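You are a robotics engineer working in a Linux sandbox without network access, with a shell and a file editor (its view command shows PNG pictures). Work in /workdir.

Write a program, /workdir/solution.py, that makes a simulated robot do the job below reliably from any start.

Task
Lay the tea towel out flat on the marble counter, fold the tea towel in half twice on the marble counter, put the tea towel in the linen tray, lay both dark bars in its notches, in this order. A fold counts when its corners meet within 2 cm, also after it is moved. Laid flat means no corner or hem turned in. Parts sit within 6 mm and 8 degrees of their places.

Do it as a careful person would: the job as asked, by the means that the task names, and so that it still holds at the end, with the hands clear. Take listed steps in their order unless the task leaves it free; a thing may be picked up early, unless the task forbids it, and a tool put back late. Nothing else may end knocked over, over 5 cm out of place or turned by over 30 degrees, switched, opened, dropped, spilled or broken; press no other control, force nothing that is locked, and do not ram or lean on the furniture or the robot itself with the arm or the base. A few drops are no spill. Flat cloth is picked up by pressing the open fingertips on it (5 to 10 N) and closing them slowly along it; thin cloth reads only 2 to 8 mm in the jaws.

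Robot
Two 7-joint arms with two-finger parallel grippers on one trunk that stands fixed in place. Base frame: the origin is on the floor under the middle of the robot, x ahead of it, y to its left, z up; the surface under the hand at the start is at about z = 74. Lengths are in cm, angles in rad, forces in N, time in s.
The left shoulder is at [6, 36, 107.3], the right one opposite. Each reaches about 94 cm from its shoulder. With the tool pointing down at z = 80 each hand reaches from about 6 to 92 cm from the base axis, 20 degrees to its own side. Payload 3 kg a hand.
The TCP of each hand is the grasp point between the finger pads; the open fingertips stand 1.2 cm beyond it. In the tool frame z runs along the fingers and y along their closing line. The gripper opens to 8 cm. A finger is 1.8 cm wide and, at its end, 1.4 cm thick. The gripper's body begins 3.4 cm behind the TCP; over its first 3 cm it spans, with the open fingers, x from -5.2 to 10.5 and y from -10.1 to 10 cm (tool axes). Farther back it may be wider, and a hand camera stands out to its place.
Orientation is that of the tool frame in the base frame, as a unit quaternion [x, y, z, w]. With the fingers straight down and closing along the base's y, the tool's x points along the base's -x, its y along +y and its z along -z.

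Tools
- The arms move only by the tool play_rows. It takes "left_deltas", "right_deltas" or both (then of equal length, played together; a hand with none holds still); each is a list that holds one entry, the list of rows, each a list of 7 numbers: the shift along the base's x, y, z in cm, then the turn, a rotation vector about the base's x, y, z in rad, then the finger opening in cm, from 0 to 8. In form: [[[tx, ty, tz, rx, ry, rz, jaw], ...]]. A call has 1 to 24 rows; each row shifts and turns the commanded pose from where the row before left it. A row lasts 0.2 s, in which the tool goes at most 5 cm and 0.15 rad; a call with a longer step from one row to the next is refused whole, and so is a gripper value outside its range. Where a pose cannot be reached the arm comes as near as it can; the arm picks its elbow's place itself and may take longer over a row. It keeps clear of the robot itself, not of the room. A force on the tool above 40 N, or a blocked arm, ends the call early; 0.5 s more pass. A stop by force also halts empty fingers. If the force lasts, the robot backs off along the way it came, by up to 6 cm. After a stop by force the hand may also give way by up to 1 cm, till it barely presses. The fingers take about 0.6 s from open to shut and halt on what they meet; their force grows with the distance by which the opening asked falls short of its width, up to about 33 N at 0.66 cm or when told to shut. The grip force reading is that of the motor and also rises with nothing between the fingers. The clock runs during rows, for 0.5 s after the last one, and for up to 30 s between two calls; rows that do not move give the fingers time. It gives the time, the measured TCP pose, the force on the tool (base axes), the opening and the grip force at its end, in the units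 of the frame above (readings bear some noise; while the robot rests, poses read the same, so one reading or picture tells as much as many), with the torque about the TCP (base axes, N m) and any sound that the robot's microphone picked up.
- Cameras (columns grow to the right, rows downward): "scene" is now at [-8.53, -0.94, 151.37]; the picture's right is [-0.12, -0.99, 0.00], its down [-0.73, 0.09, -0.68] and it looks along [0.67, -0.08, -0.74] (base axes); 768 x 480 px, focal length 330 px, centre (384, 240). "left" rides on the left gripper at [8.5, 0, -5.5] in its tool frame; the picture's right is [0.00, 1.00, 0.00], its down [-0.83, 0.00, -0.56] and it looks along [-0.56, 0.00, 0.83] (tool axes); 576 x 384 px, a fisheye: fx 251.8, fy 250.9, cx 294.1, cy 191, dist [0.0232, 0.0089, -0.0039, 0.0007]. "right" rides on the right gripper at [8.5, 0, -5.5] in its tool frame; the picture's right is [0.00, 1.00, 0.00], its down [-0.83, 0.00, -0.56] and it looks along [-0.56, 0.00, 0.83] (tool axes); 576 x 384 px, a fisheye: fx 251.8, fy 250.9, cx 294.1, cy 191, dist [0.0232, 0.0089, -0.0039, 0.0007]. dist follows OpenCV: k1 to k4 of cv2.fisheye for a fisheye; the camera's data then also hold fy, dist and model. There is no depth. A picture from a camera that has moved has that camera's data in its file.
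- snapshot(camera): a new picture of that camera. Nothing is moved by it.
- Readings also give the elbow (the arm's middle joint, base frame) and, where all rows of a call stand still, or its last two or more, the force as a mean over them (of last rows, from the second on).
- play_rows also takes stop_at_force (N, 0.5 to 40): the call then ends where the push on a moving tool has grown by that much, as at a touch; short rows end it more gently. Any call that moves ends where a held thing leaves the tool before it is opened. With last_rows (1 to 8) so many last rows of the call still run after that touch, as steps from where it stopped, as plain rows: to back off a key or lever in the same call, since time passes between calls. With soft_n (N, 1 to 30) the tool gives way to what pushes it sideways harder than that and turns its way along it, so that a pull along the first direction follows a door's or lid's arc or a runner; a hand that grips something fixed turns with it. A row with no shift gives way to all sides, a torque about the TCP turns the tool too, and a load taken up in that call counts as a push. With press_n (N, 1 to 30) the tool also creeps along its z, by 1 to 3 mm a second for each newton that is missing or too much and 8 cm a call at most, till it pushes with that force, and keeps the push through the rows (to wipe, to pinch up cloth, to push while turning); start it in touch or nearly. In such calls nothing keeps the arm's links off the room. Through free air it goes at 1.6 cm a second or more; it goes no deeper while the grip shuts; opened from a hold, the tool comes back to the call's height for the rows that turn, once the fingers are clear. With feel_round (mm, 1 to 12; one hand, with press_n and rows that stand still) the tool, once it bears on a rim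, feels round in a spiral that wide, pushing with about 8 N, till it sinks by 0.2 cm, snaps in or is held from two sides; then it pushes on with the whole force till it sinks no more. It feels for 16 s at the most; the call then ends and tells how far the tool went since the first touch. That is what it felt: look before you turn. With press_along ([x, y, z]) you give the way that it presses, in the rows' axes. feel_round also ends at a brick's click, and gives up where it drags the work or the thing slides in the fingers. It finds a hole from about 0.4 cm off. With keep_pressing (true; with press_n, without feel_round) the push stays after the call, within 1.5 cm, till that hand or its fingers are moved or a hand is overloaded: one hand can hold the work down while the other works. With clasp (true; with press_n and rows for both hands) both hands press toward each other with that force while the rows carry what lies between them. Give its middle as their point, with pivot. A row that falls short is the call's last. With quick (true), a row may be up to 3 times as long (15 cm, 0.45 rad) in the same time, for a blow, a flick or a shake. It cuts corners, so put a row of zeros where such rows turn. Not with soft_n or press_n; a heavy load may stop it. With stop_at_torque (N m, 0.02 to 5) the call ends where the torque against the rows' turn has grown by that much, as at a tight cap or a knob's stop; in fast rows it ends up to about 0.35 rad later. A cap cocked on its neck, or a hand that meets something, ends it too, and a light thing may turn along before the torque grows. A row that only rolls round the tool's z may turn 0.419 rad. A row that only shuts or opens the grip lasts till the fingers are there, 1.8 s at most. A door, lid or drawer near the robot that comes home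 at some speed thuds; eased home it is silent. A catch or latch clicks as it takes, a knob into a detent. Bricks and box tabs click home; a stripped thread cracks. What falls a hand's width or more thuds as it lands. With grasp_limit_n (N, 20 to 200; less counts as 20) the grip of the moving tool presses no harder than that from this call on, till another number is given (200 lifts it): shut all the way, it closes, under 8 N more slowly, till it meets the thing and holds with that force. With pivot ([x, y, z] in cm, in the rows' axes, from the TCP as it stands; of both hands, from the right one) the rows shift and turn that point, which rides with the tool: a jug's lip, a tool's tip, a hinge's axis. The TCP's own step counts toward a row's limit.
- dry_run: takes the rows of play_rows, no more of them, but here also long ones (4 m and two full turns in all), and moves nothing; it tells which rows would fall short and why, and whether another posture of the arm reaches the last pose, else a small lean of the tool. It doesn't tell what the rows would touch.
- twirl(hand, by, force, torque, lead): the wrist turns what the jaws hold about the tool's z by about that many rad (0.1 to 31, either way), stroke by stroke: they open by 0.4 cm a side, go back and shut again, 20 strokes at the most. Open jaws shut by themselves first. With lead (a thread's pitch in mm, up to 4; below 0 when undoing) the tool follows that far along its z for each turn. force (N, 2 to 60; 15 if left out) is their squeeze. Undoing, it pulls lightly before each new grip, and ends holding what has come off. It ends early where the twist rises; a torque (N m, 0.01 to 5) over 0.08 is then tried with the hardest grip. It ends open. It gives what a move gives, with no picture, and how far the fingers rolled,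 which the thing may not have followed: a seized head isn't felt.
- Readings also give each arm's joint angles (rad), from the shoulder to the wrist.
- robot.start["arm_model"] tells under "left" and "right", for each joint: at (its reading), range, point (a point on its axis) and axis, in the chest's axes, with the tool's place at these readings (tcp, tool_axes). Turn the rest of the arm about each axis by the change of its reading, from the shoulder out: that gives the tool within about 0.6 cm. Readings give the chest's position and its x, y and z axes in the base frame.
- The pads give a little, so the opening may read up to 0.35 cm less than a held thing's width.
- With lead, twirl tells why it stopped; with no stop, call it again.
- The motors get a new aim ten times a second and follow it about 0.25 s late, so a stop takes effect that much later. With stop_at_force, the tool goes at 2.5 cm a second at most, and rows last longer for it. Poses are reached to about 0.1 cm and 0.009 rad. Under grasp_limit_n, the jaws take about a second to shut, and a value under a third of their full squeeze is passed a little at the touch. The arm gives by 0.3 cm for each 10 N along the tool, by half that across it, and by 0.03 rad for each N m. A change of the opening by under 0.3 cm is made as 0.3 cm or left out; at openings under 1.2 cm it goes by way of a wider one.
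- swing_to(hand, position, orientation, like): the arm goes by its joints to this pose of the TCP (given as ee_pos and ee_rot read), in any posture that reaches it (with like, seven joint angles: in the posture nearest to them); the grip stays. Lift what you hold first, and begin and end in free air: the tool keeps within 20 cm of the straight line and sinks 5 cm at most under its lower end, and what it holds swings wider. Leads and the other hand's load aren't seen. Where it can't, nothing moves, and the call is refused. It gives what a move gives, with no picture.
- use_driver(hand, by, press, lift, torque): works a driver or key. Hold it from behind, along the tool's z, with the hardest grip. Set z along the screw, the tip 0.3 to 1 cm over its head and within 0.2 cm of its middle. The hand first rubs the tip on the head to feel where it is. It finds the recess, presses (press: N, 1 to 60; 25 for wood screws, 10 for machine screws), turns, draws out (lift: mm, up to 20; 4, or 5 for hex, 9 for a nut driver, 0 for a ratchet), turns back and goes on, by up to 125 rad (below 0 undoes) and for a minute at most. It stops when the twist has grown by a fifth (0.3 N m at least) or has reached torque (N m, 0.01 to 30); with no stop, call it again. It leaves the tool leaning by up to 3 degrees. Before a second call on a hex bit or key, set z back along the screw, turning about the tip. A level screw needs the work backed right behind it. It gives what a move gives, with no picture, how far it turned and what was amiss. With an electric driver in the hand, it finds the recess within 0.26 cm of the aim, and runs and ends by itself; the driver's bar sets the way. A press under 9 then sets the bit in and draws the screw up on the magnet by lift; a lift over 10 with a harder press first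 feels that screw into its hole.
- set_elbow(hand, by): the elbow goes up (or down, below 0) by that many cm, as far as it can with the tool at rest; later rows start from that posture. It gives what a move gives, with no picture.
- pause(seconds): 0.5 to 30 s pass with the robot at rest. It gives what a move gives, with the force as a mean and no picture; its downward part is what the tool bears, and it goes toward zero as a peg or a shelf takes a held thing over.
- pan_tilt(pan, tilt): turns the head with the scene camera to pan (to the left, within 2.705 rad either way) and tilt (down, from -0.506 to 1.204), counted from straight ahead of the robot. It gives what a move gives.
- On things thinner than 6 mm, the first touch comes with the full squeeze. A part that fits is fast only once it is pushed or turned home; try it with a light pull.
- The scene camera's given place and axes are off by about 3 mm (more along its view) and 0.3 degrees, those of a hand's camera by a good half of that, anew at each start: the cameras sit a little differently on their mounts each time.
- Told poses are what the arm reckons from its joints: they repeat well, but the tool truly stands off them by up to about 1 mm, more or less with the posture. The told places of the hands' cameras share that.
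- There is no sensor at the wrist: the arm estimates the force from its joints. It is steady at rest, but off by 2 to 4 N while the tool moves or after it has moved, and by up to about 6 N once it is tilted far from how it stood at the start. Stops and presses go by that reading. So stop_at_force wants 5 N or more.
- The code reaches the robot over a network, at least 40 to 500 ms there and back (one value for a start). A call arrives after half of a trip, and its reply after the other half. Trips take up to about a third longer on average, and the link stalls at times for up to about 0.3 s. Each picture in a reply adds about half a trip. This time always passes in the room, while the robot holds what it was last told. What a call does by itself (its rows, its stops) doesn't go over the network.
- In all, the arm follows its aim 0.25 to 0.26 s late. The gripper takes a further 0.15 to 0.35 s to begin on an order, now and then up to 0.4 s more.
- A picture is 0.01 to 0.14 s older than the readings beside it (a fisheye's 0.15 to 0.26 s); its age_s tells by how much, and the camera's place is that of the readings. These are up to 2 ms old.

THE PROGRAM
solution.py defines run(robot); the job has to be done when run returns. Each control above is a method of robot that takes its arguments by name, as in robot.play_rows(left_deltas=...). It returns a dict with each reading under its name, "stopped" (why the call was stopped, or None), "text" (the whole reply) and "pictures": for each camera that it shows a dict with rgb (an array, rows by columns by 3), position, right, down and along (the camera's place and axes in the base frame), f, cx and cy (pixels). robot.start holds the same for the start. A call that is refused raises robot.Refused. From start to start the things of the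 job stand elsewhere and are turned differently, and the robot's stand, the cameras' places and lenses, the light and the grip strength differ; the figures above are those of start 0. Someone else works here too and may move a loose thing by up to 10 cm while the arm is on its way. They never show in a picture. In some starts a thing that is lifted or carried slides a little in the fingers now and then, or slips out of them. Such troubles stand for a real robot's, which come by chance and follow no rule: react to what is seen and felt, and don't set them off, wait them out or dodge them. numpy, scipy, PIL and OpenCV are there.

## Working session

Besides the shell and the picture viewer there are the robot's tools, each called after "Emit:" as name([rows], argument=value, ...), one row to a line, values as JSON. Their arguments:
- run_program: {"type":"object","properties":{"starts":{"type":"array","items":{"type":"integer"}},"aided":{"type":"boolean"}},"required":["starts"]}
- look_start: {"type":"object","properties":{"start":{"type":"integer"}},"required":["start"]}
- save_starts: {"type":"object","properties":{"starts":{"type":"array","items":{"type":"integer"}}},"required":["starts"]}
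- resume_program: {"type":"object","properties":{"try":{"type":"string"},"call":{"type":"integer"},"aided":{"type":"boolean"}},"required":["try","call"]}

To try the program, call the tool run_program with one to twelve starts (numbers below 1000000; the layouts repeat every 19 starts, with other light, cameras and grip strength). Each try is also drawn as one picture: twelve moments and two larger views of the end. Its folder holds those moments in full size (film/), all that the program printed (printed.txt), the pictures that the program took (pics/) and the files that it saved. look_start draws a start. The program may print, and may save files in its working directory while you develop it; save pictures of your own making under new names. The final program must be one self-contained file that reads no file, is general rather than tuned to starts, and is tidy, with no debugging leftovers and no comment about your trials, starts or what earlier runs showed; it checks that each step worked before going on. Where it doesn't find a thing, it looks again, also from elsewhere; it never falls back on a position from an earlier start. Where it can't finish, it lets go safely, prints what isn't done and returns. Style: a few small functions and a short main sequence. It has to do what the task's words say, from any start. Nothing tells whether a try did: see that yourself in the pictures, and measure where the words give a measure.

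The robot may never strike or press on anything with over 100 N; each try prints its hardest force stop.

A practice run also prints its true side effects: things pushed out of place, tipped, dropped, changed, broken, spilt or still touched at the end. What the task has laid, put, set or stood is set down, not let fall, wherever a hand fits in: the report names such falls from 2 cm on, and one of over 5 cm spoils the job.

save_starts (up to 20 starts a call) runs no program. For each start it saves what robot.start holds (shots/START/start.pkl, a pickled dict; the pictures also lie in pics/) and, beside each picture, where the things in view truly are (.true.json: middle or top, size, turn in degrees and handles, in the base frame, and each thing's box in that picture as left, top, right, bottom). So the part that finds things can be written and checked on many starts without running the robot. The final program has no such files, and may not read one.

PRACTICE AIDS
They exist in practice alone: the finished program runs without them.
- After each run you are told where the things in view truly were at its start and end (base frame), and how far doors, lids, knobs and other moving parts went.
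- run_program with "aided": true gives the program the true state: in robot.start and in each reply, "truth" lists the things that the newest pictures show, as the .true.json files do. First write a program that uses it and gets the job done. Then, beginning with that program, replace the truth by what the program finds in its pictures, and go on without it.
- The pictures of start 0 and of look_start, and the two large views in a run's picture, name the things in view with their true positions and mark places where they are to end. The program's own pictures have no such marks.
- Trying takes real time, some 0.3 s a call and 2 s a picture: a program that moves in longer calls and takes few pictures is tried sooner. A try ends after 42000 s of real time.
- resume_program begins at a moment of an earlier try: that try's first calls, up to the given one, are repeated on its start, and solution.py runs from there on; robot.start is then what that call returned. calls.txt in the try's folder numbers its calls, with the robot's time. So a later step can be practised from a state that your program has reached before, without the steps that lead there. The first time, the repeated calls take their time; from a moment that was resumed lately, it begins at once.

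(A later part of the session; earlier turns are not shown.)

```bash
cd /workdir; cat src/p2_things.py src/p3_move.py
```

```text
Counter = namedtuple("Counter", "front left")
Pose = namedtuple("Pose", "at angle")


def commonest(values, within=0.7):
    """The value round which most of the values gather."""
    values = np.asarray(values)
    close = np.abs(values[:, None] - values) < within
    return float(np.median(values[close[close.sum(1).argmax()]]))


def find_counter(pic):
    """The front and left edges of the marble."""
    plan = Plan(pic, (20, -80), (100, 80), TOP, res=4)
    pale = (np.abs(plan.red) < 0.13) & (np.abs(plan.yellow) < 0.1) & (plan.light > -0.85) & plan.seen
    marble = largest(plan.opened(plan.closed(pale, 0.8), 4))
    if marble.sum() < 1200 * plan.res ** 2:
        return None
    front = commonest(plan.x[marble.argmax(0), 0][marble.any(0)])
    rows = marble.any(1) & (plan.x[:, 0] < front + 30)
    return Counter(front, commonest(plan.y[0, -1 - marble[:, ::-1].argmax(1)][rows]))


def find_card(pics, counter):
    """Points along the foot of the printed card at the back, from the plane in which two views of its print agree."""
    across, up = np.meshgrid(np.arange(-40, 40, 0.7), np.arange(0, 18, 0.7))

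    def card(s):
        foot = np.array([s[0], counter.left - 45]) + across[..., None] * way(90 + s[1])
        return np.dstack([foot + (up * np.sin(np.radians(s[2])))[..., None] * way(s[1]),
                          TOP + up * np.cos(np.radians(s[2]))])

    def prints(s):
        views = [colours(pic, card(s)) for pic in pics]
        return [np.clip(-red - yellow - 0.2, 0, 0.4) * views[0][3] * views[1][3] for _, red, yellow, _ in views]

    def discord(s):
        a, b = prints(s)
        return -(a * b).sum() / np.sqrt((a * a).sum() * (b * b).sum() + 1)

    guess = min(product(counter.front + np.arange(28, 56, 1.5), range(-24, 25, 6), (10, 25)), key=discord)
    best = minimize(discord, guess, method="Nelder-Mead", options={"initial_simplex": guess + np.eye(4, 3) * (1, 4, 6)})
    if best.fun > -0.6:
        return []
    printed = across[np.minimum(*prints(best.x)) > 0.1]
    return card(best.x)[0, (across[0] > printed.min() - 5) & (across[0] < printed.max() + 5), :2]


def woodiness(red, yellow):
    return np.clip((np.minimum(yellow - 0.1, 2 * red + 0.1)) / 0.35, 0, 1)


def find_tray(pic, counter):
    """The rough pose of the tray, with its angle along the notched walls."""
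    plan = Plan(pic, (counter.front, counter.left - 115), (counter.front + 59, counter.left - 50), TOP + 3, res=3)
    wood = plan.opened(plan.closed((woodiness(plan.red, plan.yellow) > 0.6) & plan.seen, 1.5), 0.5)
    labels, count = ndimage.label(wood)
    for k in range(count):
        at, size, angle = cv2.minAreaRect(plan.points(labels == k + 1).astype("f"))
        if abs(max(size) - TRAY[0]) < 4.5 and abs(min(size) - TRAY[1]) < 4.5:
            return Pose(np.array(at), (angle + 90 * (size[1] > size[0]) + 90) % 180 - 90)
    return None


def fit_tray(pic, rough):
    """The exact pose of the tray, from its outline as seen from above it."""
    along, out = np.meshgrid(np.linspace(-0.45, 0.45, 31), np.arange(-0.5, 0.9, 0.1))
    ends = [np.dstack([s * (TRAY[0] / 2 + out), along * TRAY[1], 0 * out + END_WALL]) for s in (-1, 1)]
    sides = [np.dstack([along * TRAY[0], s * (TRAY[1] / 2 + out), 0 * out + RIM]) for s in (-1, 1)]
    outline, inside = np.vstack(ends + sides), np.vstack([0.5 - 0.5 * np.tanh(out / 0.15)] * 4)

    def misfit(s):
        points = outline @ Rotation.from_euler("z", s[2], degrees=True).as_matrix().T + [s[0], s[1], 0]
        _, red, yellow, _ = colours(pic, points)
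        return np.abs(woodiness(red, yellow) - inside).mean()

    steps = np.arange(-2, 2.1, 0.5)
    guess = min((np.r_[rough.at, rough.angle] + d for d in product(steps, steps, (-3, 0, 3))), key=misfit)
    best = minimize(misfit, guess, method="Nelder-Mead", options={"initial_simplex": guess + np.eye(4, 3) * (.3, .3, 1)})
    return Pose(best.x[:2], best.x[2]) if best.fun < 0.25 else None


def find_bars(pic, counter, z=TOP + BAR[1] / 2):
    """The poses of the dark bars whose middles are at height z."""
    plan = Plan(pic, (counter.front - 4, counter.left - 125), (counter.front + 55, counter.left - 40), z, res=4)
    dark = ((plan.red > 0.2) & (plan.red < 0.75) & (plan.yellow < 0.3) & (plan.yellow > 0.03) & (plan.light < -0.55)
            & plan.seen & (plan.x > counter.front + 0.2))
    dark = plan.opened(dark, 0.8).astype("f")
    offsets = np.moveaxis(np.mgrid[-14:14.01:1 / plan.res, -14:14.01:1 / plan.res], 0, -1)
    angles, scores = np.arange(-180, 0, 3), []
    for angle in angles:
        p, q = np.abs(offsets @ way(angle)), np.abs(offsets @ way(angle + 90))
        core, flank = (p < BAR[0] / 2) & (q < 0.7), (p < BAR[0] / 2) & (q > 1.5) & (q < 2.3)
        scores.append(cv2.filter2D(dark, -1, (core / core.sum() - 0.6 * flank / flank.sum()).astype("f")))
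    score, bars = np.max(scores, 0), []
    while score.max() > 0.6:
        i, j = np.unravel_index(score.argmax(), score.shape)
        at, u = np.array([plan.x[i, j], plan.y[i, j]]), way(angles[np.argmax([s[i, j] for s in scores])])
        p, q = [(plan.x - at[0]) * v[0] + (plan.y - at[1]) * v[1] for v in (u, left_of(u))]
        body = largest((dark > 0) & (np.abs(p) < 16) & (np.abs(q) < 1.7))
        slope, side = np.polyfit(p[body], q[body], 1)
        first, last = np.percentile(p[body], (0.5, 99.5))
        if abs(last - first - BAR[0]) < 2:
            middle = (first + last) / 2
            bars.append(Pose(at + middle * u + (side + slope * middle) * left_of(u), heading(u + slope * left_of(u))))
        score[(np.abs(p) < 16) & (np.abs(q) < 1.7)] = 0
    return bars




# ---------------------------------------------------------------- moving

def pose(at, z, yaw, lean=0.0):
    """A hand's pose: it faces the heading yaw, and its fingers lean away from the robot by lean."""
    return np.array([at[0], at[1], z, yaw, lean], float)


def raised(spot, z):
    return pose(spot, z, *spot[3:])


def wrist_turn(hand, yaw):
    """The heading as it lies within the hand's turning range."""
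    return (yaw - MID_YAW[hand] + 180) % 360 - 180 + MID_YAW[hand]


Edge = namedtuple("Edge", "at along inward")


def over(hand, edge, z):
    """The pose over a point of an edge, with the jaws across it."""
    return pose(edge.at, z, wrist_turn(hand, heading(edge.along)))


def orientation(hand, spot):
    """The tool's orientation for a pose, tipped outward where the arm is too short for it."""
    out = spot[:3] - SHOULDER[hand]
    turn = Rotation.from_euler("zy", [spot[3], -spot[4]], degrees=True) * DOWN
    tips = Rotation.from_rotvec(np.outer(np.arange(0, 1.2, 0.015), unit([out[1], -out[0], 0]))) * turn
    fingers = tips.apply([0, 0, 1])
    wrist = out - 20.7 * fingers
    along = (wrist * fingers).sum(1)
    stretch = np.hypot(along, np.linalg.norm(wrist - along[:, None] * fingers, axis=1) - 8.8)
    return tips[int(np.argmin(np.maximum(stretch, 70)))]


class Arms:
    """Both arms and the cameras."""

    def __init__(self, robot):
        self.robot, self.state = robot, dict(robot.start)
        self.jaw = {hand: self.opening(hand) * (self.opening(hand) > 2) for hand in HANDS}
        self.white = {}

    def at(self, hand):
        return np.array(self.state[hand + "_ee_pos"], float)

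    def turn(self, hand):
        return Rotation.from_quat(self.state[hand + "_ee_rot"])

    def here(self, hand, z=None):
        """The upright pose nearest to the hand's, at height z if that is given."""
        q = (self.turn(hand) * DOWN.inv()).as_quat()
        yaw = wrist_turn(hand, np.degrees(2 * np.arctan2(q[2], q[3])))
        return pose(self.at(hand), z or self.at(hand)[2], yaw)

    def opening(self, hand):
        return min(self.state[hand + "_opening"], 8.0)

    def holds(self, hand):
        return self.jaw[hand] == 0 and self.opening(hand) > 0.08

    def play(self, rows, **options):
        """Play rows for one or both hands and tell whether they were cut short."""
        reply = self.robot.play_rows(**{h + "_deltas": [np.asarray(r, float).tolist()] for h, r in rows.items()}, **options)
        self.state.update(reply)
        return bool(reply["stopped"])

    def leg(self, hand, start, turn, end, count):
        """The rows that take a hand from a pose, held at the given turn, to another."""
        extra = (turn * orientation(hand, start).inv()).as_rotvec()
        turns = Rotation.concatenate([Rotation.from_rotvec(extra * (1 - s)) * orientation(hand, start + (end - start) * s)
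                                      for s in np.linspace(0, 1, count + 1)])
        shift = np.tile((end - start)[:3] / count, (count, 1))
        return np.c_[shift, (turns[1:] * turns[:-1].inv()).as_rotvec(), np.full(count, self.jaw[hand])]

    def rows(self, paths, step):
        """The rows that take the hands through their lists of poses together."""
        rows, starts = {hand: [] for hand in paths}, {hand: (self.here(hand), self.turn(hand)) for hand in paths}
        for ends in zip(*paths.values()):
            count, excess = 1, 2
            while excess > 1:
                legs = {hand: self.leg(hand, *starts[hand], end, count) for hand, end in zip(paths, ends)}
                excess = max(np.linalg.norm(leg[:, :6].reshape(-1, 2, 3) / [[step], [0.145]], axis=2).max()
                             for leg in legs.values())
                count = int(np.ceil(count * excess))
            for hand, end in zip(paths, ends):
                rows[hand] += list(legs[hand])
                starts[hand] = end, orientation(hand, end)
        return rows

    def move(self, step=4.8, **paths):
        """Move the hands through their lists of poses, by at most step in a row."""
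        rows = self.rows(paths, step)
        for first in range(0, len(rows[next(iter(rows))]), 24):
            if self.play({hand: r[first:first + 24] for hand, r in rows.items()}):
                raise Trouble(self.state["stopped"].split(";")[0])
        for hand, path in paths.items():
            if np.linalg.norm(self.at(hand) - path[-1][:3]) > 1.5:
                raise Trouble(f"the {hand} hand did not get where it was sent")

    def feel(self, force, **paths):
        """Move slowly and tell whether a push of that force ended the move."""
        return self.play(self.rows(paths, 0.5), stop_at_force=force)

    def grip(self, width, *hands):
        self.jaw.update(dict.fromkeys(hands, width))
        self.play(dict.fromkeys(hands, [[0] * 6 + [width]]))

    def pinch(self, depth, **edges):
        """Press one finger on the cloth, depth inside an edge, and sweep the edge up against it with the other."""
        width, down, close = depth + 1.9, {}, {}
        widths = np.linspace(width, 0, round(width / 0.7) + 1)[1:]
        self.jaw.update(dict.fromkeys(edges, width))
        self.move(**{hand: [over(hand, edge._replace(at=edge.at + (depth - width / 2) * edge.inward), TOUCH + 3.1)]
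                     for hand, edge in edges.items()})
        for hand, edge in edges.items():
            down[hand] = [[0, 0, -drop, *left_of(edge.inward) * -0.017, 0, width] for drop in (1.4, 1.0)]
            close[hand] = [[0] * 6 + [width]] * 4 + [[*edge.inward * widths[-2] / 2, 0, 0, 0, 0, w] for w in widths]
        self.play(down)
        if self.play(close, press_n=7):
            self.grip(0, *edges)
        self.jaw.update(dict.fromkeys(edges, 0))
        if not all(self.holds(hand) for hand in edges):
            raise Trouble("the pinch caught no cloth")

    def release(self, width, *hands, z=86):
        self.grip(width, *hands)
        self.move(**{hand: [self.here(hand, max(z, self.at(hand)[2]))] for hand in hands})

    def slip_off(self, onward, *hands):
        """Loosen the fingers and draw them off the hem, so that it runs out flat behind them."""
        self.grip(1.3, *hands)
        self.play(dict.fromkeys(hands, [[*np.multiply(onward, 0.9), 0, 0, 0, 0, 1.3]] * 5))
        self.release(4, *hands)

    def rest(self, seconds):
        self.state.update(self.robot.pause(seconds=seconds))

    def look(self, camera):
        pic = self.robot.snapshot(camera=camera)["pictures"][camera]
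        if camera not in self.white:
            self.white[camera] = marble_white(pic["rgb"])
        return balanced(pic, self.white[camera])
```

```bash
cd /workdir; cat src/p4_towel.py; cat dev/x1.py dev/spy.py dev/build.sh
```

```text
# ---------------------------------------------------------------- spreading the towel

Site = namedtuple("Site", "front left back lane")


def survey(arms):
    """The marble's edges, how far back it is free, and the y of the middle of the towel's place."""
    rough = find_counter(arms.look("scene"))
    arms.move(left=[pose((rough.front + 11, rough.left - 28), 107, 0)],
              right=[pose((rough.front + 11, rough.left - 72), 107, 0)])
    arms.rest(0.5)
    pics = [arms.look(hand) for hand in HANDS]
    fronts = [seen.front for seen in map(find_counter, pics) if seen and abs(seen.front - rough.front - 1.5) < 2.5]
    counter = Counter(max(fronts, default=rough.front + 1.5), rough.left)
    lane, card = np.clip(12, counter.left - 37, counter.left - 26), find_card(pics, counter)
    back = min([counter.front + 45] + [x for x, y in card if y > lane - 24])
    return Site(*counter, back, lane)


def parked(site, hand):
    return pose((site.front + 8, site.lane + {"left": 26, "right": -42}[hand]), 104, 0)


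def view(arms, site, hand, y, z=105):
    """The towel as one hand's camera sees it from over the front of the counter."""
    arms.move(**{hand: [pose((site.front + 10, y), z, 0)]})
    return Cloth(arms.look(hand), site)


def long_edge(corner):
    """The point of the long hem that is pinched to hold a corner."""
    across = left_of(corner.long)
    return Edge(corner.at + INSET * corner.long, corner.long, across * np.sign(across @ corner.short))


def along_hem(corner, toward, margin=0.0):
    """The corner with the hem that runs toward a point taken as its long one."""
    if unit(toward[:2] - corner.at) @ (corner.short - corner.long) > margin:
        return corner._replace(long=corner.short, short=corner.long, reds=corner.reds[::-1])
    return corner


def can_pinch(site, hand, corner):
    spot = over(hand, long_edge(corner), TOUCH)
    return (np.linalg.norm(spot[:2] - SHOULDER[hand][:2]) < 78 and abs(spot[3] - MID_YAW[hand]) < 155
            and site.front + 0.3 < spot[0] < site.back - 9)


def pinch_corners(arms, site, **corners):
    """Hover over the corners, look at them again and pinch them."""
    arms.jaw.update(dict.fromkeys(corners, 6))
    arms.move(**{hand: [over(hand, long_edge(corner), z) for z in (max(arms.at(hand)[2] - 8, 88), 87)]
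                 for hand, corner in corners.items()})
    for hand, corner in corners.items():
        again = fit_corner(Cloth(arms.look(hand), site), *corner[:4])
        if again.misfit > 0.2:
            raise Trouble("the corner is no longer there")
        corners[hand] = again if again.misfit < CLEAR else corner
    arms.pinch(HEM_DEPTH, **{hand: long_edge(corner) for hand, corner in corners.items()})


def pinch_tip(arms, hand, cloth, inward):
    """Take a deep pinch of the cloth's end, from the side opposite to inward."""
    points = cloth.points(cloth.opened(cloth.mask, 2.5))
    depth = points @ inward - (points @ inward).min()
    edge = Edge(points[np.abs(depth - 3) < 1].mean(0) - 3 * inward, -left_of(inward), inward)
    arms.move(**{hand: [over(hand, edge, 88)]})
    arms.pinch(5.5, **{hand: edge})


def abreast(y, span, *points):
    """Paths for both hands, facing each other, through points (x, z, lean)."""
    return {hand: [pose((x, y + side * span / 2), z, -90 * side, lean) for x, z, lean in points]
            for hand, side in zip(HANDS, (1, -1))}


def trail(arms, site, start, end):
    """Hang the towel from the left hand and lay it in a line, so that the corner opposite trails behind."""
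    x, side = site.front + 13, np.sign(end - start)
    arms.move(left=[pose((x, arms.at("left")[1]), 104, arms.here("left")[3]), pose((x, start + 14 * side), 138, -90),
                    pose((x, start), 138, -90)], right=[parked(site, "right")] * 3)
    arms.rest(1)
    arms.move(step=3.5, left=[pose((x, start + 12 * side), 128, -90), pose((x, end), 83, -90)])


def lay_diagonal(arms, site):
    """Lay the towel, held by opposite corners, as a triangle whose free corners point at the robot."""
    span = np.linalg.norm(arms.at("left") - arms.at("right"))
    y, x = min(site.lane + 29, site.left - 5) - span / 2, min(site.front + 30, site.back - 4)
    arms.move(right=[arms.here("right", 82)])
    arms.move(**abreast(y, span, (site.front + 8, 108, 0), (site.front - 1, 102, 0)))
    paths = abreast(y, span, (x - 3, 82, 25), (x, 79, 25))
    paths["right"][-1][2] = 77.5
    arms.move(step=2.5, **paths)
    arms.release(4, "right")


def hem_mate(site, first, held, corners):
    """The corner at the other end of the long hem from the first one, which is held, or None."""
    for corner in corners:
        distance, corner = np.linalg.norm(held[:2] - corner.at), along_hem(corner, held, 0.5)
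        if (sum(corner.reds + first.reds) % 2 and (distance > 37 or corner.reds[1] == first.reds[1])
                and 25 < distance < LONG and can_pinch(site, "right", corner)):
            return corner
    return None


def take_long_hem(arms, site, first):
    """From one corner, get both ends of a long hem into the hands."""
    pinch_corners(arms, site, left=first)
    for _ in range(3):
        trail(arms, site, site.left - 57, site.left - 4)
        cloth = view(arms, site, "right", site.left - 47)
        corners = find_corners(cloth, CLEAR)
        mate = hem_mate(site, first, arms.at("left"), corners)
        if not mate:
            tips = [c for c in corners if arms.at("left")[1] - c.at[1] > 44 and can_pinch(site, "right", c)]
            if tips:
                pinch_corners(arms, site, right=tips[0])
            else:
                pinch_tip(arms, "right", cloth, way(90))
            lay_diagonal(arms, site)
            corners = find_corners(view(arms, site, "right", site.lane - 6), CLEAR)
            mate = hem_mate(site, first, arms.at("left"), corners)
        if mate:
            return pinch_corners(arms, site, right=mate)
    raise Trouble("the second corner does not show")


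def lay_flat(arms, site):
    """Hang the towel by its long hem and lay it down toward the robot."""
    arms.move(**{hand: [arms.here(hand, 86)] for hand in HANDS})
    arms.move(**abreast(site.lane, 33, (site.front + 14, 115, 0)))
    arms.feel(7, **abreast(site.lane, SPAN, (site.front + 14, 115, 0)))
    if arms.at("left")[1] - arms.at("right")[1] < 38:
        raise Trouble("the hands hold a short hem")
    x = site.front + 39
    arms.move(step=3, **abreast(site.lane, SPAN, (x, 113, 10), (x, 110.5, 10)))
    arms.rest(1.5)
    arms.move(step=3.5, **abreast(site.lane, SPAN, (x - 8, 105.5, 10), (x - 33, 79.5, LAY[1]), (x - 35, *LAY)))
    arms.slip_off(way(180), *HANDS)


def put_down(arms, site):
    """Lower what cloth the hands hold on to the counter, and take them clear."""
    spots = {hand: arms.here(hand) for hand in HANDS if arms.holds(hand) and arms.at(hand)[2] > 79}
    for spot in spots.values():
        spot[:2] = site.front + 14, np.clip(spot[1], site.lane - 18, site.lane + 18)
    if spots:
        arms.move(step=3, **{hand: [spot, raised(spot, 79)] for hand, spot in spots.items()})
    arms.release(4, *HANDS, z=92)


def long_hems(corners):
    """The pairs of corners that a long hem joins, each with its left corner first."""
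    for a, b in permutations(corners, 2):
        if a.at[1] > b.at[1] and 38 < np.linalg.norm(a.at - b.at) < LONG + 1.5 and sum(a.reds + b.reds) % 2:
            yield along_hem(a, b.at), along_hem(b, a.at)


def lies_flat(cloth, near, far):
    """Whether two long hems are those of the towel lying flat."""
    a, b, c, d = [corner.at for corner in near + far[::-1]]
    lengths = np.linalg.norm([a - b, c - d, a - d, b - c, a - c, b - d], axis=1)
    s, t = np.mgrid[0.04:0.97:0.02, 0.05:0.96:0.05].reshape(2, -1, 1)
    covered = cloth.at(cloth.mask.astype("f"), (1 - t) * (a + s * (b - a)) + t * (d + s * (c - d))).mean()
    return covered > 0.98 and np.abs(lengths - np.repeat([LONG, SHORT, np.hypot(LONG, SHORT)], 2)).max() < 1.5


def spread(arms, site):
    """Lay the towel out flat and give the corners of its near hem."""
    for _ in range(TRIES):
        try:
            arms.move(right=[parked(site, "right")])
            cloth = view(arms, site, "left", site.lane + 4)
            corners = find_corners(cloth, CLEAR + 0.02)
            hems = sorted(long_hems(corners), key=lambda hem: hem[0].at[0] + hem[1].at[0])
            if len(hems) > 1 and lies_flat(cloth, hems[0], hems[-1]):
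                return hems[0]
            hems = [hem for hem in hems if all(can_pinch(site, *pair) for pair in zip(HANDS, hem))]
            corners = [corner for corner in corners if can_pinch(site, "left", corner)]
            if hems:
                pinch_corners(arms, site, left=hems[0][0], right=hems[0][1])
            elif corners:
                take_long_hem(arms, site, corners[0])
            else:
                pinch_tip(arms, "left", cloth, way(0))
                trail(arms, site, site.left - 5, site.left - 56)
                raise Trouble("no corner shows")
            lay_flat(arms, site)
        except Trouble as trouble:
            print("Spreading the towel again:", trouble)
            put_down(arms, site)
    raise Trouble("the towel is not laid flat")
CLEAR, SPAN, TRIES, INSET, HEM_DEPTH = 0.10, 41.2, 3, 1.7, 2.7
LAY = [(76.2, 0), (77, 20)][START % 2]
SLIP = START % 3 > 0
FOLD1 = [(13.5, 90.5, 0), (6.5, 83.5, 0), (2.4, 76.4, 0)] if SLIP else [(13.5, 90.5, -10), (6.5, 83.5, -20), (2.2, 76.6, -20)]
FOLD2 = [(22, 94.5), (8, 83), (2.6, 76.8)]
def trial(robot):
    arms = Arms(robot)
    site = survey(arms); print(np.round(site, 1), LAY, SLIP)
    near = spread(arms, site); print("FLAT")
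    fold_again(arms, site, *fold_once(arms, site, near))


# ---- dev wrapper
import builtins, os, sys, traceback
START = int(os.getcwd().split("start")[-1])
def log(*a):
    with open("log.txt", "a") as f: builtins.print(*a, file=f)
def print(*a):
    log("**", *a)
class Spy:
    def __init__(s, robot): s.r = robot; s.start = robot.start; s.Refused = robot.Refused; s.n = 0; s.seen = {}; s.truth = robot.start.get("truth")
    def __getattr__(s, name):
        def f(**k):
            r = getattr(s.r, name)(**k); s.n += 1
            who = ">".join(fr.name for fr in traceback.extract_stack()[:-1] if fr.filename == f.__code__.co_filename and fr.name not in ("run", "_run", "play", "trial", "spread", "take_long_hem", "pinch_corners", "<listcomp>", "<dictcomp>", "<module>"))
            line = f"{s.n} [{r.get('t', 0):.0f}] {who}"
            if name == "snapshot": line += " " + k["camera"]
            else:
                for h in HANDS:
                    if h + "_deltas" in k: line += f" {h[0].upper()}{np.round(r[h + '_ee_pos'], 1).tolist()} F{np.round(r[h + '_force']).astype(int).tolist()} o{r[h + '_opening']}".replace(", ", ",")
                if r.get("stopped"): line += " STOP " + r["stopped"][:70]
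            s.truth = r.get("truth") or s.truth
            for t in r.get("truth") or []:
                if t["name"] == "tea towel":
                    v = f"{t['own_corners']} {t['lies_open']} {t['top_z']}".replace(", ", ",")
                    if v != s.seen.get("t"): line += "\n      T " + v
                    s.seen["t"] = v
            log(line)
            return r
        return f
_find = find_corners
def find_corners(cloth, limit=0.2):
    cs = _find(cloth, 0.14)
    log("   corners", [(np.round(c.at, 1).tolist(), round(heading(c.long)), c.reds, round(float(c.misfit), 3)) for c in cs[:6]])
    return [c for c in cs if c.misfit < limit]
_fit = fit_corner
def fit_corner(*a):
    c = _fit(*a)
    if sys._getframe(1).f_code.co_name != "find_corners": log("   refit", np.round(c.at, 1).tolist(), round(heading(c.long)), c.reds, round(float(c.misfit), 3))
    return c
_run = globals().get("run")
def run(robot):
    try: (globals().get("trial") or _run)(Spy(robot))
    except Exception:
        log("** " + traceback.format_exc()[-400:].replace("\n", " "))
#!/bin/bash
# build.sh [experiment]  -> solution.py ; "final" leaves the wrapper out
cd /workdir
if [ "$1" = final ]; then cat src/p*.py > solution.py; else cat src/p*.py dev/spy.py ${1:+dev/$1.py} > solution.py; fi
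python -m py_compile solution.py && wc -l solution.py
```

```bash
cd /workdir; cat dev/x14.py; nproc; free -g
```

```text
CLEAR, SPAN, TRIES, INSET, HEM_DEPTH = 0.10, 41.0, 3, 1.7, 2.7
def T(robot): return np.array([t for t in robot.truth if t["name"] == "tea towel"][0]["own_corners"])
def tell2(robot, tag):
    t = T(robot); builtins.print(tag, np.round(t - t[2], 1).tolist(), t[2], [x for x in robot.truth if x["name"] == "tea towel"][0]["top_z"])
def sweep(arms, hand, edge, depth, w, force=10, step=.5):
    arms.jaw[hand] = w
    arms.move(**{hand: [over(hand, edge._replace(at=edge.at + (depth - w / 2) * edge.inward), z) for z in (79.5, 77.6, 76.2)]})
    widths = np.linspace(w, 1.4, round((w - 1.4) / step) + 1); d = (widths[0] - widths[1]) / 2
    arms.play({hand: [[0] * 6 + [w]] * 4 + [[*edge.inward * d, 0, 0, 0, 0, j] for j in widths[1:]]}, press_n=force)
    arms.grip(0, hand)
def mpinch(arms, w, force=7, **spots):
    arms.jaw.update(dict.fromkeys(spots, w))
    arms.move(**{h: [raised(s, z) for z in (78.5, 77.1, 76.2)] for h, s in spots.items()})
    widths = np.linspace(w, 1.4, round((w - 1.4) / .7) + 1)[1:]
    arms.play({h: [[0] * 6 + [w]] * 4 + [[0] * 6 + [j] for j in widths] for h in spots}, press_n=force)
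    arms.grip(0, *spots)
F = 45.4; site = Site(45.2, 51.2, 84.5, 14.2)
def first(robot, arms):
    a, b = np.array([76.2, 32.3]), np.array([49.5, -6.0]); d = unit(a - b)
    arms.jaw.update(left=0, right=0)
    arms.move(left=[pose(a, z, 0) for z in (84, 78.5, 77, 76)], right=[pose(b, z, 0) for z in (84, 78.5, 77, 76)])
    arms.play({h: [[0] * 7] * 4 + [[*d * s * .2, 0, 0, 0, 0, 0]] * 5 for h, s in zip(HANDS, (1, -1))}, press_n=5)
    arms.move(**{h: [arms.here(h, 84)] for h in HANDS})
    t = T(robot)[:, :2]; w = 4.8; arms.jaw.update(left=w, right=w)
    along = unit(t[2] - t[3]); l, r = t[3] + 17.5 * unit(t[0] - t[3]), t[2] + 17.5 * unit(t[1] - t[2])
    S = {"left": pose(l + 2.5 * along, 84, heading(along)), "right": pose(r - 2.5 * along, 84, heading(-along))}
    arms.move(**{h: [s] for h, s in S.items()}); mpinch(arms, w, **S); builtins.print(arms.opening("left"), arms.opening("right"))
    y, x = (arms.at("left")[1] + arms.at("right")[1]) / 2, arms.at("left")[0]; span = arms.at("left")[1] - arms.at("right")[1]
    arms.move(step=3, **abreast(y, span, (x, 94, 0), (F - 2, 94, 0))); arms.rest(1); tell2(robot, "hang")
    arms.move(step=2.5, **abreast(y, span, (F + 3, 90.5, 0), (F + 11, 87.5, 0), (F + 17, 83, 0), (F + 21, 76.8, 0)))
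    arms.grip(6, *HANDS); arms.move(**{h: [arms.here(h, 88)] for h in HANDS}); tell2(robot, "fold1")
def second(robot, arms):
    t = T(robot)[:, :2]; edge = Edge((t[1] + t[2]) / 2 + (8.5, 0), way(0), way(90)); arms.jaw["left"] = 5
    arms.move(left=[arms.here("left", 92), over("left", edge, 88)], right=[parked(site, "right")] * 2)
    sweep(arms, "left", edge, 3, 5); p = arms.at("left"); o = arms.opening("left")
    go = lambda *pts: arms.move(step=2.5, left=[pose((x, y), z, 0) for y, z in pts]); x = p[0]
    go((p[1] + 3, 80), (p[1] + 9, 87), (p[1] + 20, 91)); builtins.print(o, arms.opening("left"))
    t = T(robot); end = t[[0, 3], 1].mean(); x = t[[0, 3], 0].mean() + 8.5
    go((end - 14, 87), (end - 7, 81)); t = T(robot); end = t[[0, 3], 1].mean()
    go((end - 2.7, 76.6)); arms.look("left")
    arms.grip(7, "left"); go((end - 2, 88)); tell2(robot, "fold2")
    arms.move(left=[parked(site, "left")], right=[pose((F + 2, 12), 96, 0)]); arms.look("right")
def slide(robot, arms):
    c = T(robot)[:, :2].mean(0); p = c + 12 * way(-52); goal = np.array([F - V["h"] + 12, 4]); arms.jaw["right"] = 8
    arms.move(right=[pose(p, z, -26) for z in (82, 78, 76.3)]); n = int(np.linalg.norm(goal - p) / 1.2) + 1
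    arms.play({"right": [[0] * 6 + [8]] * 4 + [[*(goal - p) / n, 0, 0, 0, np.radians(52) / n, 8]] * n}, press_n=4)
    arms.move(right=[arms.here("right", 88)]); tell2(robot, "slid")
def clamp(robot, arms):
    y = T(robot)[:, 1].mean(); L = V["lean"]; arms.jaw["right"] = 8; d, n = way(L - 90), way(L)
    tcp = lambda x, z, w: np.array([F + x, z]) - 1.2 * d + w / 2 * n
    P = lambda q: pose((q[0], y), q[1], 90, L); q = tcp(-1.2, 69.6, 8)
    arms.move(right=[pose((F - 2, y), 90, 90, 20), P(q - 7 * d)]); arms.look("right")
    arms.move(step=2, right=[P(q)])
    W = [(-1.2, 69.6, 8), (-1.3, 70.6, 7), (-1.6, 71.7, 6), (-1.9, 72.7, 5), (-1.9, 73.5, 4), (-1.2, 73.7, 3.4), (-.6, 73.8, 2.8), (-.6, 74.0, 2), (-.6, 74.1, 1.4)]
    arms.jaw["right"] = 0; arms.play({"right": [[(tcp(*b) - tcp(*a))[0], 0, (tcp(*b) - tcp(*a))[1], 0, 0, 0, b[2]] for a, b in zip(W, W[1:])]}); arms.grip(0, "right"); arms.look("right"); tell2(robot, "clamped")
    arms.move(step=2.5, right=[pose((F, y), 81, 90, L - 10), pose((F + 5, y), 93, 90, 20), pose((F + 14, y), 104, 90)])
def closed(robot, arms):
    c = T(robot)[:, :2].mean(0); u = way(128); edge = Edge(c - 27.3 * u, -left_of(u), u); arms.jaw["right"] = 8
    arms.move(right=[over("right", edge, 88)]); arms.look("right"); sweep(arms, "right", edge, V["d"], V["d"] + 2.5); arms.look("right"); p = arms.at("right")[:2]; yaw = arms.here("right")[3]
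    arms.move(step=2.5, right=[pose(p, 81, yaw), pose(p + 4 * u, 93, yaw), pose(p + 9 * u, 104, yaw)])
def carry(robot, arms):
    arms.rest(.5); arms.look("right")
    builtins.print(arms.opening("right"), (T(robot) - arms.at("right")).round(1).tolist()); tx, ty = 73.5, -37
    A = V["A"]; c = np.array([tx, ty]) - 14.25 * way(A); Q = lambda s, z: pose(c + s * way(A), z, V["yaw"])
    arms.move(step=3, right=[Q(35, 106), Q(35, 102.5)]); arms.rest(.5)
    arms.move(step=2, right=[Q(26, 100), Q(16, 93), Q(9, 85), Q(V["e"], 77.8)]); tell2(robot, "down"); arms.look("right")
    arms.grip(5, "right"); arms.move(right=[Q(V["e"], 88), pose((tx - 8, ty), 100, 0)]); tell2(robot, "up3"); arms.look("right")
def trial(robot):
    arms = Arms(robot)
    for step in V["steps"]: step(robot, arms)
2
               total        used        free      shared  buff/cache   available
Mem:               3           0           3           0           0           3
Swap:              0           0           0
```

```bash
cd /workdir; cat src/p5_fold.py; cat dev/e7.py; cat dev/story.py dev/tools.py dev/pics.py dev/last.py; ls runs | tr '\n' ' '
```

```text
# ---------------------------------------------------------------- folding

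def fold_once(arms, site, near):
    """Fold the near hem on to the far one."""
    pinch_corners(arms, site, left=near[0], right=near[1])
    y, x = (arms.at("left")[1] + arms.at("right")[1]) / 2, site.front + 4
    arms.move(step=2.5, **abreast(y, SPAN, (x - 1, 82, 0), (x, 96, 0)))
    arms.rest(0.5)
    far = {}
    for hand in HANDS:
        expected = arms.at(hand)[:2] + (17, 0)
        seen = [c for c in find_corners(Cloth(arms.look(hand), site), CLEAR) if np.linalg.norm(c.at - expected) < 7]
        if not seen:
            raise Trouble("the far hem does not show")
        far[hand] = seen[0].at
    along = unit(far["right"] - far["left"])
    print("far", far)
    arms.move(step=2, **{hand: [pose(far[hand] + side * INSET * along - short * left_of(along), z, heading(side * along), lean)
                                for short, z, lean in FOLD1] for hand, side in zip(HANDS, (1, -1))})
    for hand in HANDS: arms.look(hand)
    if SLIP: arms.slip_off(left_of(along), *HANDS)
    else: arms.release(4, *HANDS)
    return far["left"], far["right"]


def fold_again(arms, site, left, right):
    """Fold the left end on to the right one."""
    arms.move(right=[parked(site, "right")])
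    view(arms, site, "left", site.lane - 8, 98)
    view(arms, site, "left", site.lane + 14, 98)
    along = unit(right - left)
    start, end = [corner - SHORT / 4 * left_of(along) for corner in (left, right)]
    edge = Edge(start, left_of(along), along)
    yaw = heading(edge.along)
    arms.move(left=[over("left", edge, 90)])
    arms.pinch(HEM_DEPTH + 0.3, left=edge)
    arms.move(step=2.5, left=[pose(start + 4 * along, 82, yaw), pose(start + 12 * along, 91, yaw)]
              + [pose(end - short * along, z, yaw) for short, z in FOLD2])
    arms.look("left")
    if SLIP: arms.slip_off(along, "left")
    else: arms.release(4, "left")
    view(arms, site, "left", site.lane - 11, 98)
def show(b):
    b.call("pause", seconds=0.5); b.snap("right")
    for n in ("tea towel", "linen tray", "dark bar"):
        for t in b.thing(n): builtins.print({k: v for k, v in t.items() if k in ("centre", "own_corners", "yaw", "tilt", "top_z")})
def run(robot):
    b = Bot(robot); b.call("pause", seconds=0.5)
    tx, ty = 68.4, -42.0
    b.move(left=([46, 35, 106],), right=([48, -8, 95], tool(0), 5)); b.snap("right")
    hem_pinch(b, {"right": ([51.8, -9.3, 0], tool(0))}, w=5, z=75.6)
    R = tool(0)
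    curve(b, right=[([51.8, -8, 80], R), ([51.8, -1, 90], R), ([51.8, 6, 100], R), ([51.8, 6, 104], R)]); b.snap("right"); b.snap("scene"); b.snap("left")
    R = tool(-90)
    curve(b, right=[([tx + 9, ty, 104], R)], step=3); b.call("pause", seconds=1); b.snap("right"); b.snap("scene")
    curve(b, right=[([tx + 12, ty, 97], R), ([tx + 9, ty, 94], R), ([tx + 1, ty, 88], R)], step=2); b.snap("right")
    curve(b, right=[([tx - 6, ty, 82], R), ([tx - 9.3, ty, 78], R)], step=2); b.snap("right")
    b.move(right=(None, None, 3)); b.note("open"); b.corners(); b.snap("right")
    b.move(right=([tx - 9.3, ty, 86],))
    b.move(right=([tx - 6, ty, 102], tool(0), 4)); show(b)
    bars = sorted({tuple(t["centre"]): t for t in b.thing("dark bar")}.values(), key=lambda t: -t["centre"][0])
    for t, nx, off in zip(bars, (tx + 6, tx - 6), (0, 0.35)):
        x, y, _ = t["centre"]; R = tool((t["yaw"] % 180) - 180)
        b.move(right=([x, y, 84], R, 3.6)); b.snap("right")
        b.move(step=2.5, right=([x, y, 75.6], R, 3.6)); b.note("down")
        b.move(right=(None, None, 0)); b.note("grip"); b.snap("right")
        b.move(right=([x, y, 86],)); b.move(right=([nx + off, ty, 84], tool(-90))); b.move(right=([nx + off, ty, 81], tool(-90))); b.call("pause", seconds=0.5); b.snap("right")
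        b.move(step=.6, right=([nx + off, ty, 78.2], tool(-90)), opts=dict(stop_at_force=6)); b.note("seat"); b.snap("right")
        if off:
            r = b.call("play_rows", right_deltas=[[[0,0,0,0,0,0,0]] * 2 + [[-.1,0,0,0,0,0,0]] * 8], press_n=5, soft_n=4); b.note("slide"); print(r["text"])
            b.snap("right")
        b.move(right=(None, None, 3.2)); b.move(right=(b.pos("right") + [0, 0, 6],))
    b.move(right=([tx - 6, ty, 102], tool(0), 8)); show(b)
import sys,re,glob,numpy as np
# one line a try: the sequence of steps with outcomes
for d in sorted(glob.glob(f'runs/{int(sys.argv[1]):03d}_start*'),key=lambda s:int(s.split('start')[1])):
    L=open(d+'/log.txt').read().split('\n'); T=None; out=[]; last=''
    for i,l in enumerate(L):
        if l.startswith('      T'): T=np.array(eval(l.split()[1])); op=l.split()[2]
        elif l.startswith('**'):
            m=re.sub(r'np\.float64|array','',l[3:]); out.append('{'+(m[-70:] if 'Error' in m or 'Trouble' in m else m.replace('Spreading the towel again: ','')[:int(sys.argv[2]) if len(sys.argv)>2 else 45])+'}')
        elif l[:1].isdigit():
            n,t,who=l.split()[:3]
            if re.search(r'(^|>)pinch$',who) and re.search(r' o0[.\d]*',l):
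                s=''
                for h,p,o in re.findall(r' ([LR])(\[[^]]*\]) F\S+ o([\d.]+)',l):
                    p=np.array(eval(p)); k=np.linalg.norm(T-p,axis=1).argmin(); s+=f'{h}c{k}({np.linalg.norm((T[k]-p)[:2]):.0f},{o})'
                out.append(f"{n}{'tip' if 'tip' in who else ''}:{s}")
            for w in ('trail','lay_diagonal','lay_flat'):
                if who.startswith(w) and not last.startswith(w): out.append({'trail':'~','lay_diagonal':'△','lay_flat':'LAY'}[w])
            if who.endswith('view>look') and last.startswith('view') and out and out[-1]=='LAY': out[-1]=f'LAY{n}={op}'
            if 'STOP' in l: out.append(f"!{n}:{l.split('STOP')[1].split(':')[-1][:32]}")
            last=who
    print(d[9:].replace('start','s'),t,' '.join(out))
import cv2,numpy as np,json,pickle,glob,os,sys
def proj(c,P):
    d=np.asarray(P,float)-c['position']
    x,y,z=d@c['right'],d@c['down'],d@c['along']
    if 'dist' in c:
        r=np.maximum(np.hypot(x,y),1e-9);th=np.arctan2(r,z);k=c['dist']
        td=th*(1+k[0]*th**2+k[1]*th**4+k[2]*th**6+k[3]*th**8)
        return np.stack([c['cx']+c['f']*td*x/r,c['cy']+c['fy']*td*y/r],-1)
    return np.stack([c['cx']+c['f']*x/z,c['cy']+c['f']*y/z],-1)
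def load(p):
    p=p[:-4] if p.endswith('.png') else p
    c=json.load(open(p+'.json'))
    for k in('position','right','down','along','dist'):
        if k in c:c[k]=np.array(c[k],float)
    c['rgb']=cv2.imread(p+'.png')[...,::-1].copy()
    return c
def top(c,x0,x1,y0,y1,s,z=74.1):
    X,Y=np.meshgrid(x1-np.arange(int((x1-x0)*s))/s,y1-np.arange(int((y1-y0)*s))/s,indexing='ij')
    uv=proj(c,np.stack([X,Y,np.full_like(X,z)],-1)).astype('f')
    return cv2.remap(c['rgb'][...,::-1].copy(),uv[...,0],uv[...,1],cv2.INTER_CUBIC)
def truth(i,name):
    out=[]
    for c in('scene','left','right'):
        for x in json.load(open(f'/workdir/shots/{i}/pics/000_{c}.true.json'))['things']:
            x.pop('box',None)
            if x['name']==name and x not in out: out.append(x)
    return out
def grid(ims,n):
    h=max(i.shape[0] for i in ims);w=max(i.shape[1] for i in ims)
    ims=[cv2.copyMakeBorder(i,0,h-i.shape[0],0,w-i.shape[1],0) for i in ims]
    while len(ims)%n: ims.append(ims[0]*0)
    return np.vstack([np.hstack(ims[i:i+n]) for i in range(0,len(ims),n)])
def picpath(spec):
    """'14.1.8' -> picture of call 8 in run 14, start 1"""
    r,s,c=map(int,spec.split('.')); d=f'/workdir/runs/{r:03d}_start{s}'
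    looks=[int(l.split()[0]) for l in open(d+'/log.txt') if '>look ' in l or ' look ' in l]
    ps=sorted((p for p in glob.glob(d+'/pics/*.png') if not os.path.basename(p).startswith('000')),key=lambda p:int(os.path.basename(p).split('_')[0]))
    return ps[len(ps)-len(looks)+looks.index(c)]
def true_corners(spec):
    r,s,c=map(int,spec.split('.')); T=None; seen=False
    for l in open(f'/workdir/runs/{r:03d}_start{s}/log.txt'):
        if l[0].isdigit():
            if seen: break
            seen=int(l.split()[0])==c
        if l.startswith('      T'): T=np.array(eval(l.split()[1]))
    return T
def layout(i):
    t=truth(i%19,'marble counter')[0]['top']; return t[0]-29.5,t[1]
def survey_white(spec,cam):
    r,s,c=map(int,spec.split('.'))
    ds=[d for d in sorted(glob.glob(f'/workdir/runs/*_start{s}')) if int(os.path.basename(d)[:3])<=r and glob.glob(d+f'/pics/00[45]_{cam}.png')]
    return load(glob.glob(ds[-1]+f'/pics/00[45]_{cam}.png')[0])['rgb']
import sys;sys.path.insert(0,'/workdir/dev')
from tools import *
# pics.py run columns [slice]
ps=sorted(p for p in glob.glob(f'/workdir/runs/{sys.argv[1]}/pics/*.png') if not os.path.basename(p).startswith('000'))
ps=eval('ps[%s]'%(sys.argv[3] if len(sys.argv)>3 else '1:'))
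ims=[cv2.resize(cv2.imread(p)[20:350,40:540],None,fx=.7,fy=.7,interpolation=cv2.INTER_AREA) for p in ps]
for im,p in zip(ims,ps): cv2.putText(im,os.path.basename(p)[:-4],(4,12),0,.4,(0,255,0),1)
cv2.imwrite('/workdir/v/a.png',grid(ims,int(sys.argv[2])))
import sys;sys.path.insert(0,'/workdir/dev')
from tools import *
# last.py n columns : the pictures of the last n tries
ims=[]
for d in sorted(glob.glob('/workdir/runs/*'))[-int(sys.argv[1]):]:
    for p in sorted(p for p in glob.glob(d+'/pics/*.png') if not os.path.basename(p).startswith('000')):
        im=cv2.resize(cv2.imread(p)[10:350,90:500],None,fx=.65,fy=.65,interpolation=cv2.INTER_AREA); cv2.putText(im,os.path.basename(d)[:3]+' '+os.path.basename(p)[:-4],(4,12),0,.4,(0,255,0),1); ims.append(im)
cv2.imwrite('/workdir/v/a.png',grid(ims,int(sys.argv[2])))
002_start0 003_start0 003_start1 003_start7 003_start8 004_start0 004_start1 004_start15 004_start16 004_start4 004_start7 004_start8 004_start9 005_start0 005_start12 005_start18 005_start2 005_start3 005_start6 006_start2 007_start2 008_start2 009_start2 010_start2 011_start2 012_start2 013_start2 014_start0 014_start1 014_start11 014_start13 014_start14 014_start15 014_start2 014_start3 014_start4 014_start7 014_start8 014_start9 015_start0 015_start1 015_start10 015_start15 015_start3 015_start5 015_start7 015_start8 016_start0 016_start1 016_start10 016_start13 016_start15 016_start2 016_start3 016_start5 016_start7 016_start9 017_start10 018_start10 019_start10 020_start10 021_start10 022_start10 023_start10 024_start10 025_start10 026_start10 027_start10 028_start10 029_start10 030_start10 031_start10 032_start10 033_start10 034_start10 035_start10 036_start10 037_start10 038_start10 039_start10 040_start10 041_start10 
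```

```bash
cd /workdir; python dev/story.py 016 | cut -c1-220 | head -230
```

```text
s0 [186] {[45. 42. 82. 12.] (76.2, 0) False} 13:Lc0(3,0.64) ~ 23:Rc1(4,0.2) LAY !26: the force on the tool changed b {the hands hold a short hem} 37:Lc3(0,0.0) {the pinch caught no cloth} 47:Lc3(1,0.22) ~ 56tip:Rc2(2,0.2
s1 [72] {[35.2 51.8 71.9 14.8] (77, 20) True} !13: the force on the tool passed it ~ 24:Rc2(7,0.18) LAY {the left hand did not get where it was sent} {ent") <run_path>.Trouble: the left hand did not get where it was sent
s2 [109] {[40.2 46.5 79.8 12. ] (76.2, 0) True} 13:Lc0(3,0.25) ~ 23:Rc2(5,0.8) △ !24: the held thing left the tool; t {stopped in row 2 (right hand): the held thing} 36:Lc0(10,0.17)Rc2(5,0.65) LAY49=0.26 54:Lc0(8,0.0) {t
s3 [84] {[40.2 41.2 80.6 12. ] (77, 20) False} 13:Lc0(3,0.0) {the pinch caught no cloth} 23:Lc0(3,0.2) ~ 33:Rc1(3,0.0) {the pinch caught no cloth} 44:Lc1(3,0.0) {the pinch caught no cloth} {wel is not laid flat") <run_pa
s5 [184] {[45.2 42.2 85.9 12. ] (77, 20) True} 13:Lc0(3,0.73) ~ 23:Rc2(7,0.0) {the pinch caught no cloth} 35:Lc0(9,0.73)Rc2(8,0.0) {the pinch caught no cloth} 45:Lc0(8,0.22) ~ 54tip:Rc2(3,0.25) △ ~ 71:Rc2(3,0.31) LAY {we
s7 [87] {[30.5 37.  72.4 11. ] (77, 20) True} 13:Lc0(4,0.24) ~ 23:Rc2(5,0.22) △ 35:Rc1(4,0.11) LAY {the left hand did not get where it was sent} {ent") <run_path>.Trouble: the left hand did not get where it was sent }
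s9 [52] {[35.  52.  65.7 15. ] (77, 20) False} 13:Lc0(3,0.0) {the pinch caught no cloth} 23:Lc0(3,0.0) {the pinch caught no cloth} 33:Lc0(3,0.0) {the pinch caught no cloth} {wel is not laid flat") <run_path>.Trouble: the
s10 [162] {[45.2 51.2 84.5 14.2] (76.2, 0) True} 13:Lc0(3,0.0) {the pinch caught no cloth} 23:Lc0(3,0.24) ~ 32tip:Rc2(5,0.24) △ 44:Rc1(3,0.62) LAY57=0.97 {FLAT} 63:Lc0(3,0.24)Rc1(3,0.22) {far {'left': ([67.84898359, 36.4
s13 [0] {[50.2 51.  89.9 14. ] (77, 20) True} 13:Lc0(3,0.22) ~ 22tip:Rc2(5,0.3) △ ~ 38tip:Rc2(5,0.67) △ ~ 54tip:Rc2(5,0.55) △ {the second corner does not show} 71:Lc3(3,0.3) ~ 80tip:Rc1(7,0.26) △ 92:Rc2(3,0.22) LAY105=0.
s15 [145] {[50.2 56.8 88.3 19.8] (77, 20) False} 13:Lc0(3,0.24) ~ 22tip:Rc2(4,0.65) △ !25: the force on the tool passed it {stopped in row 24 (right hand): the force on } 36:Lc3(3,0.19) ~ 45tip:Rc1(5,0.71) △ !48: the for
```

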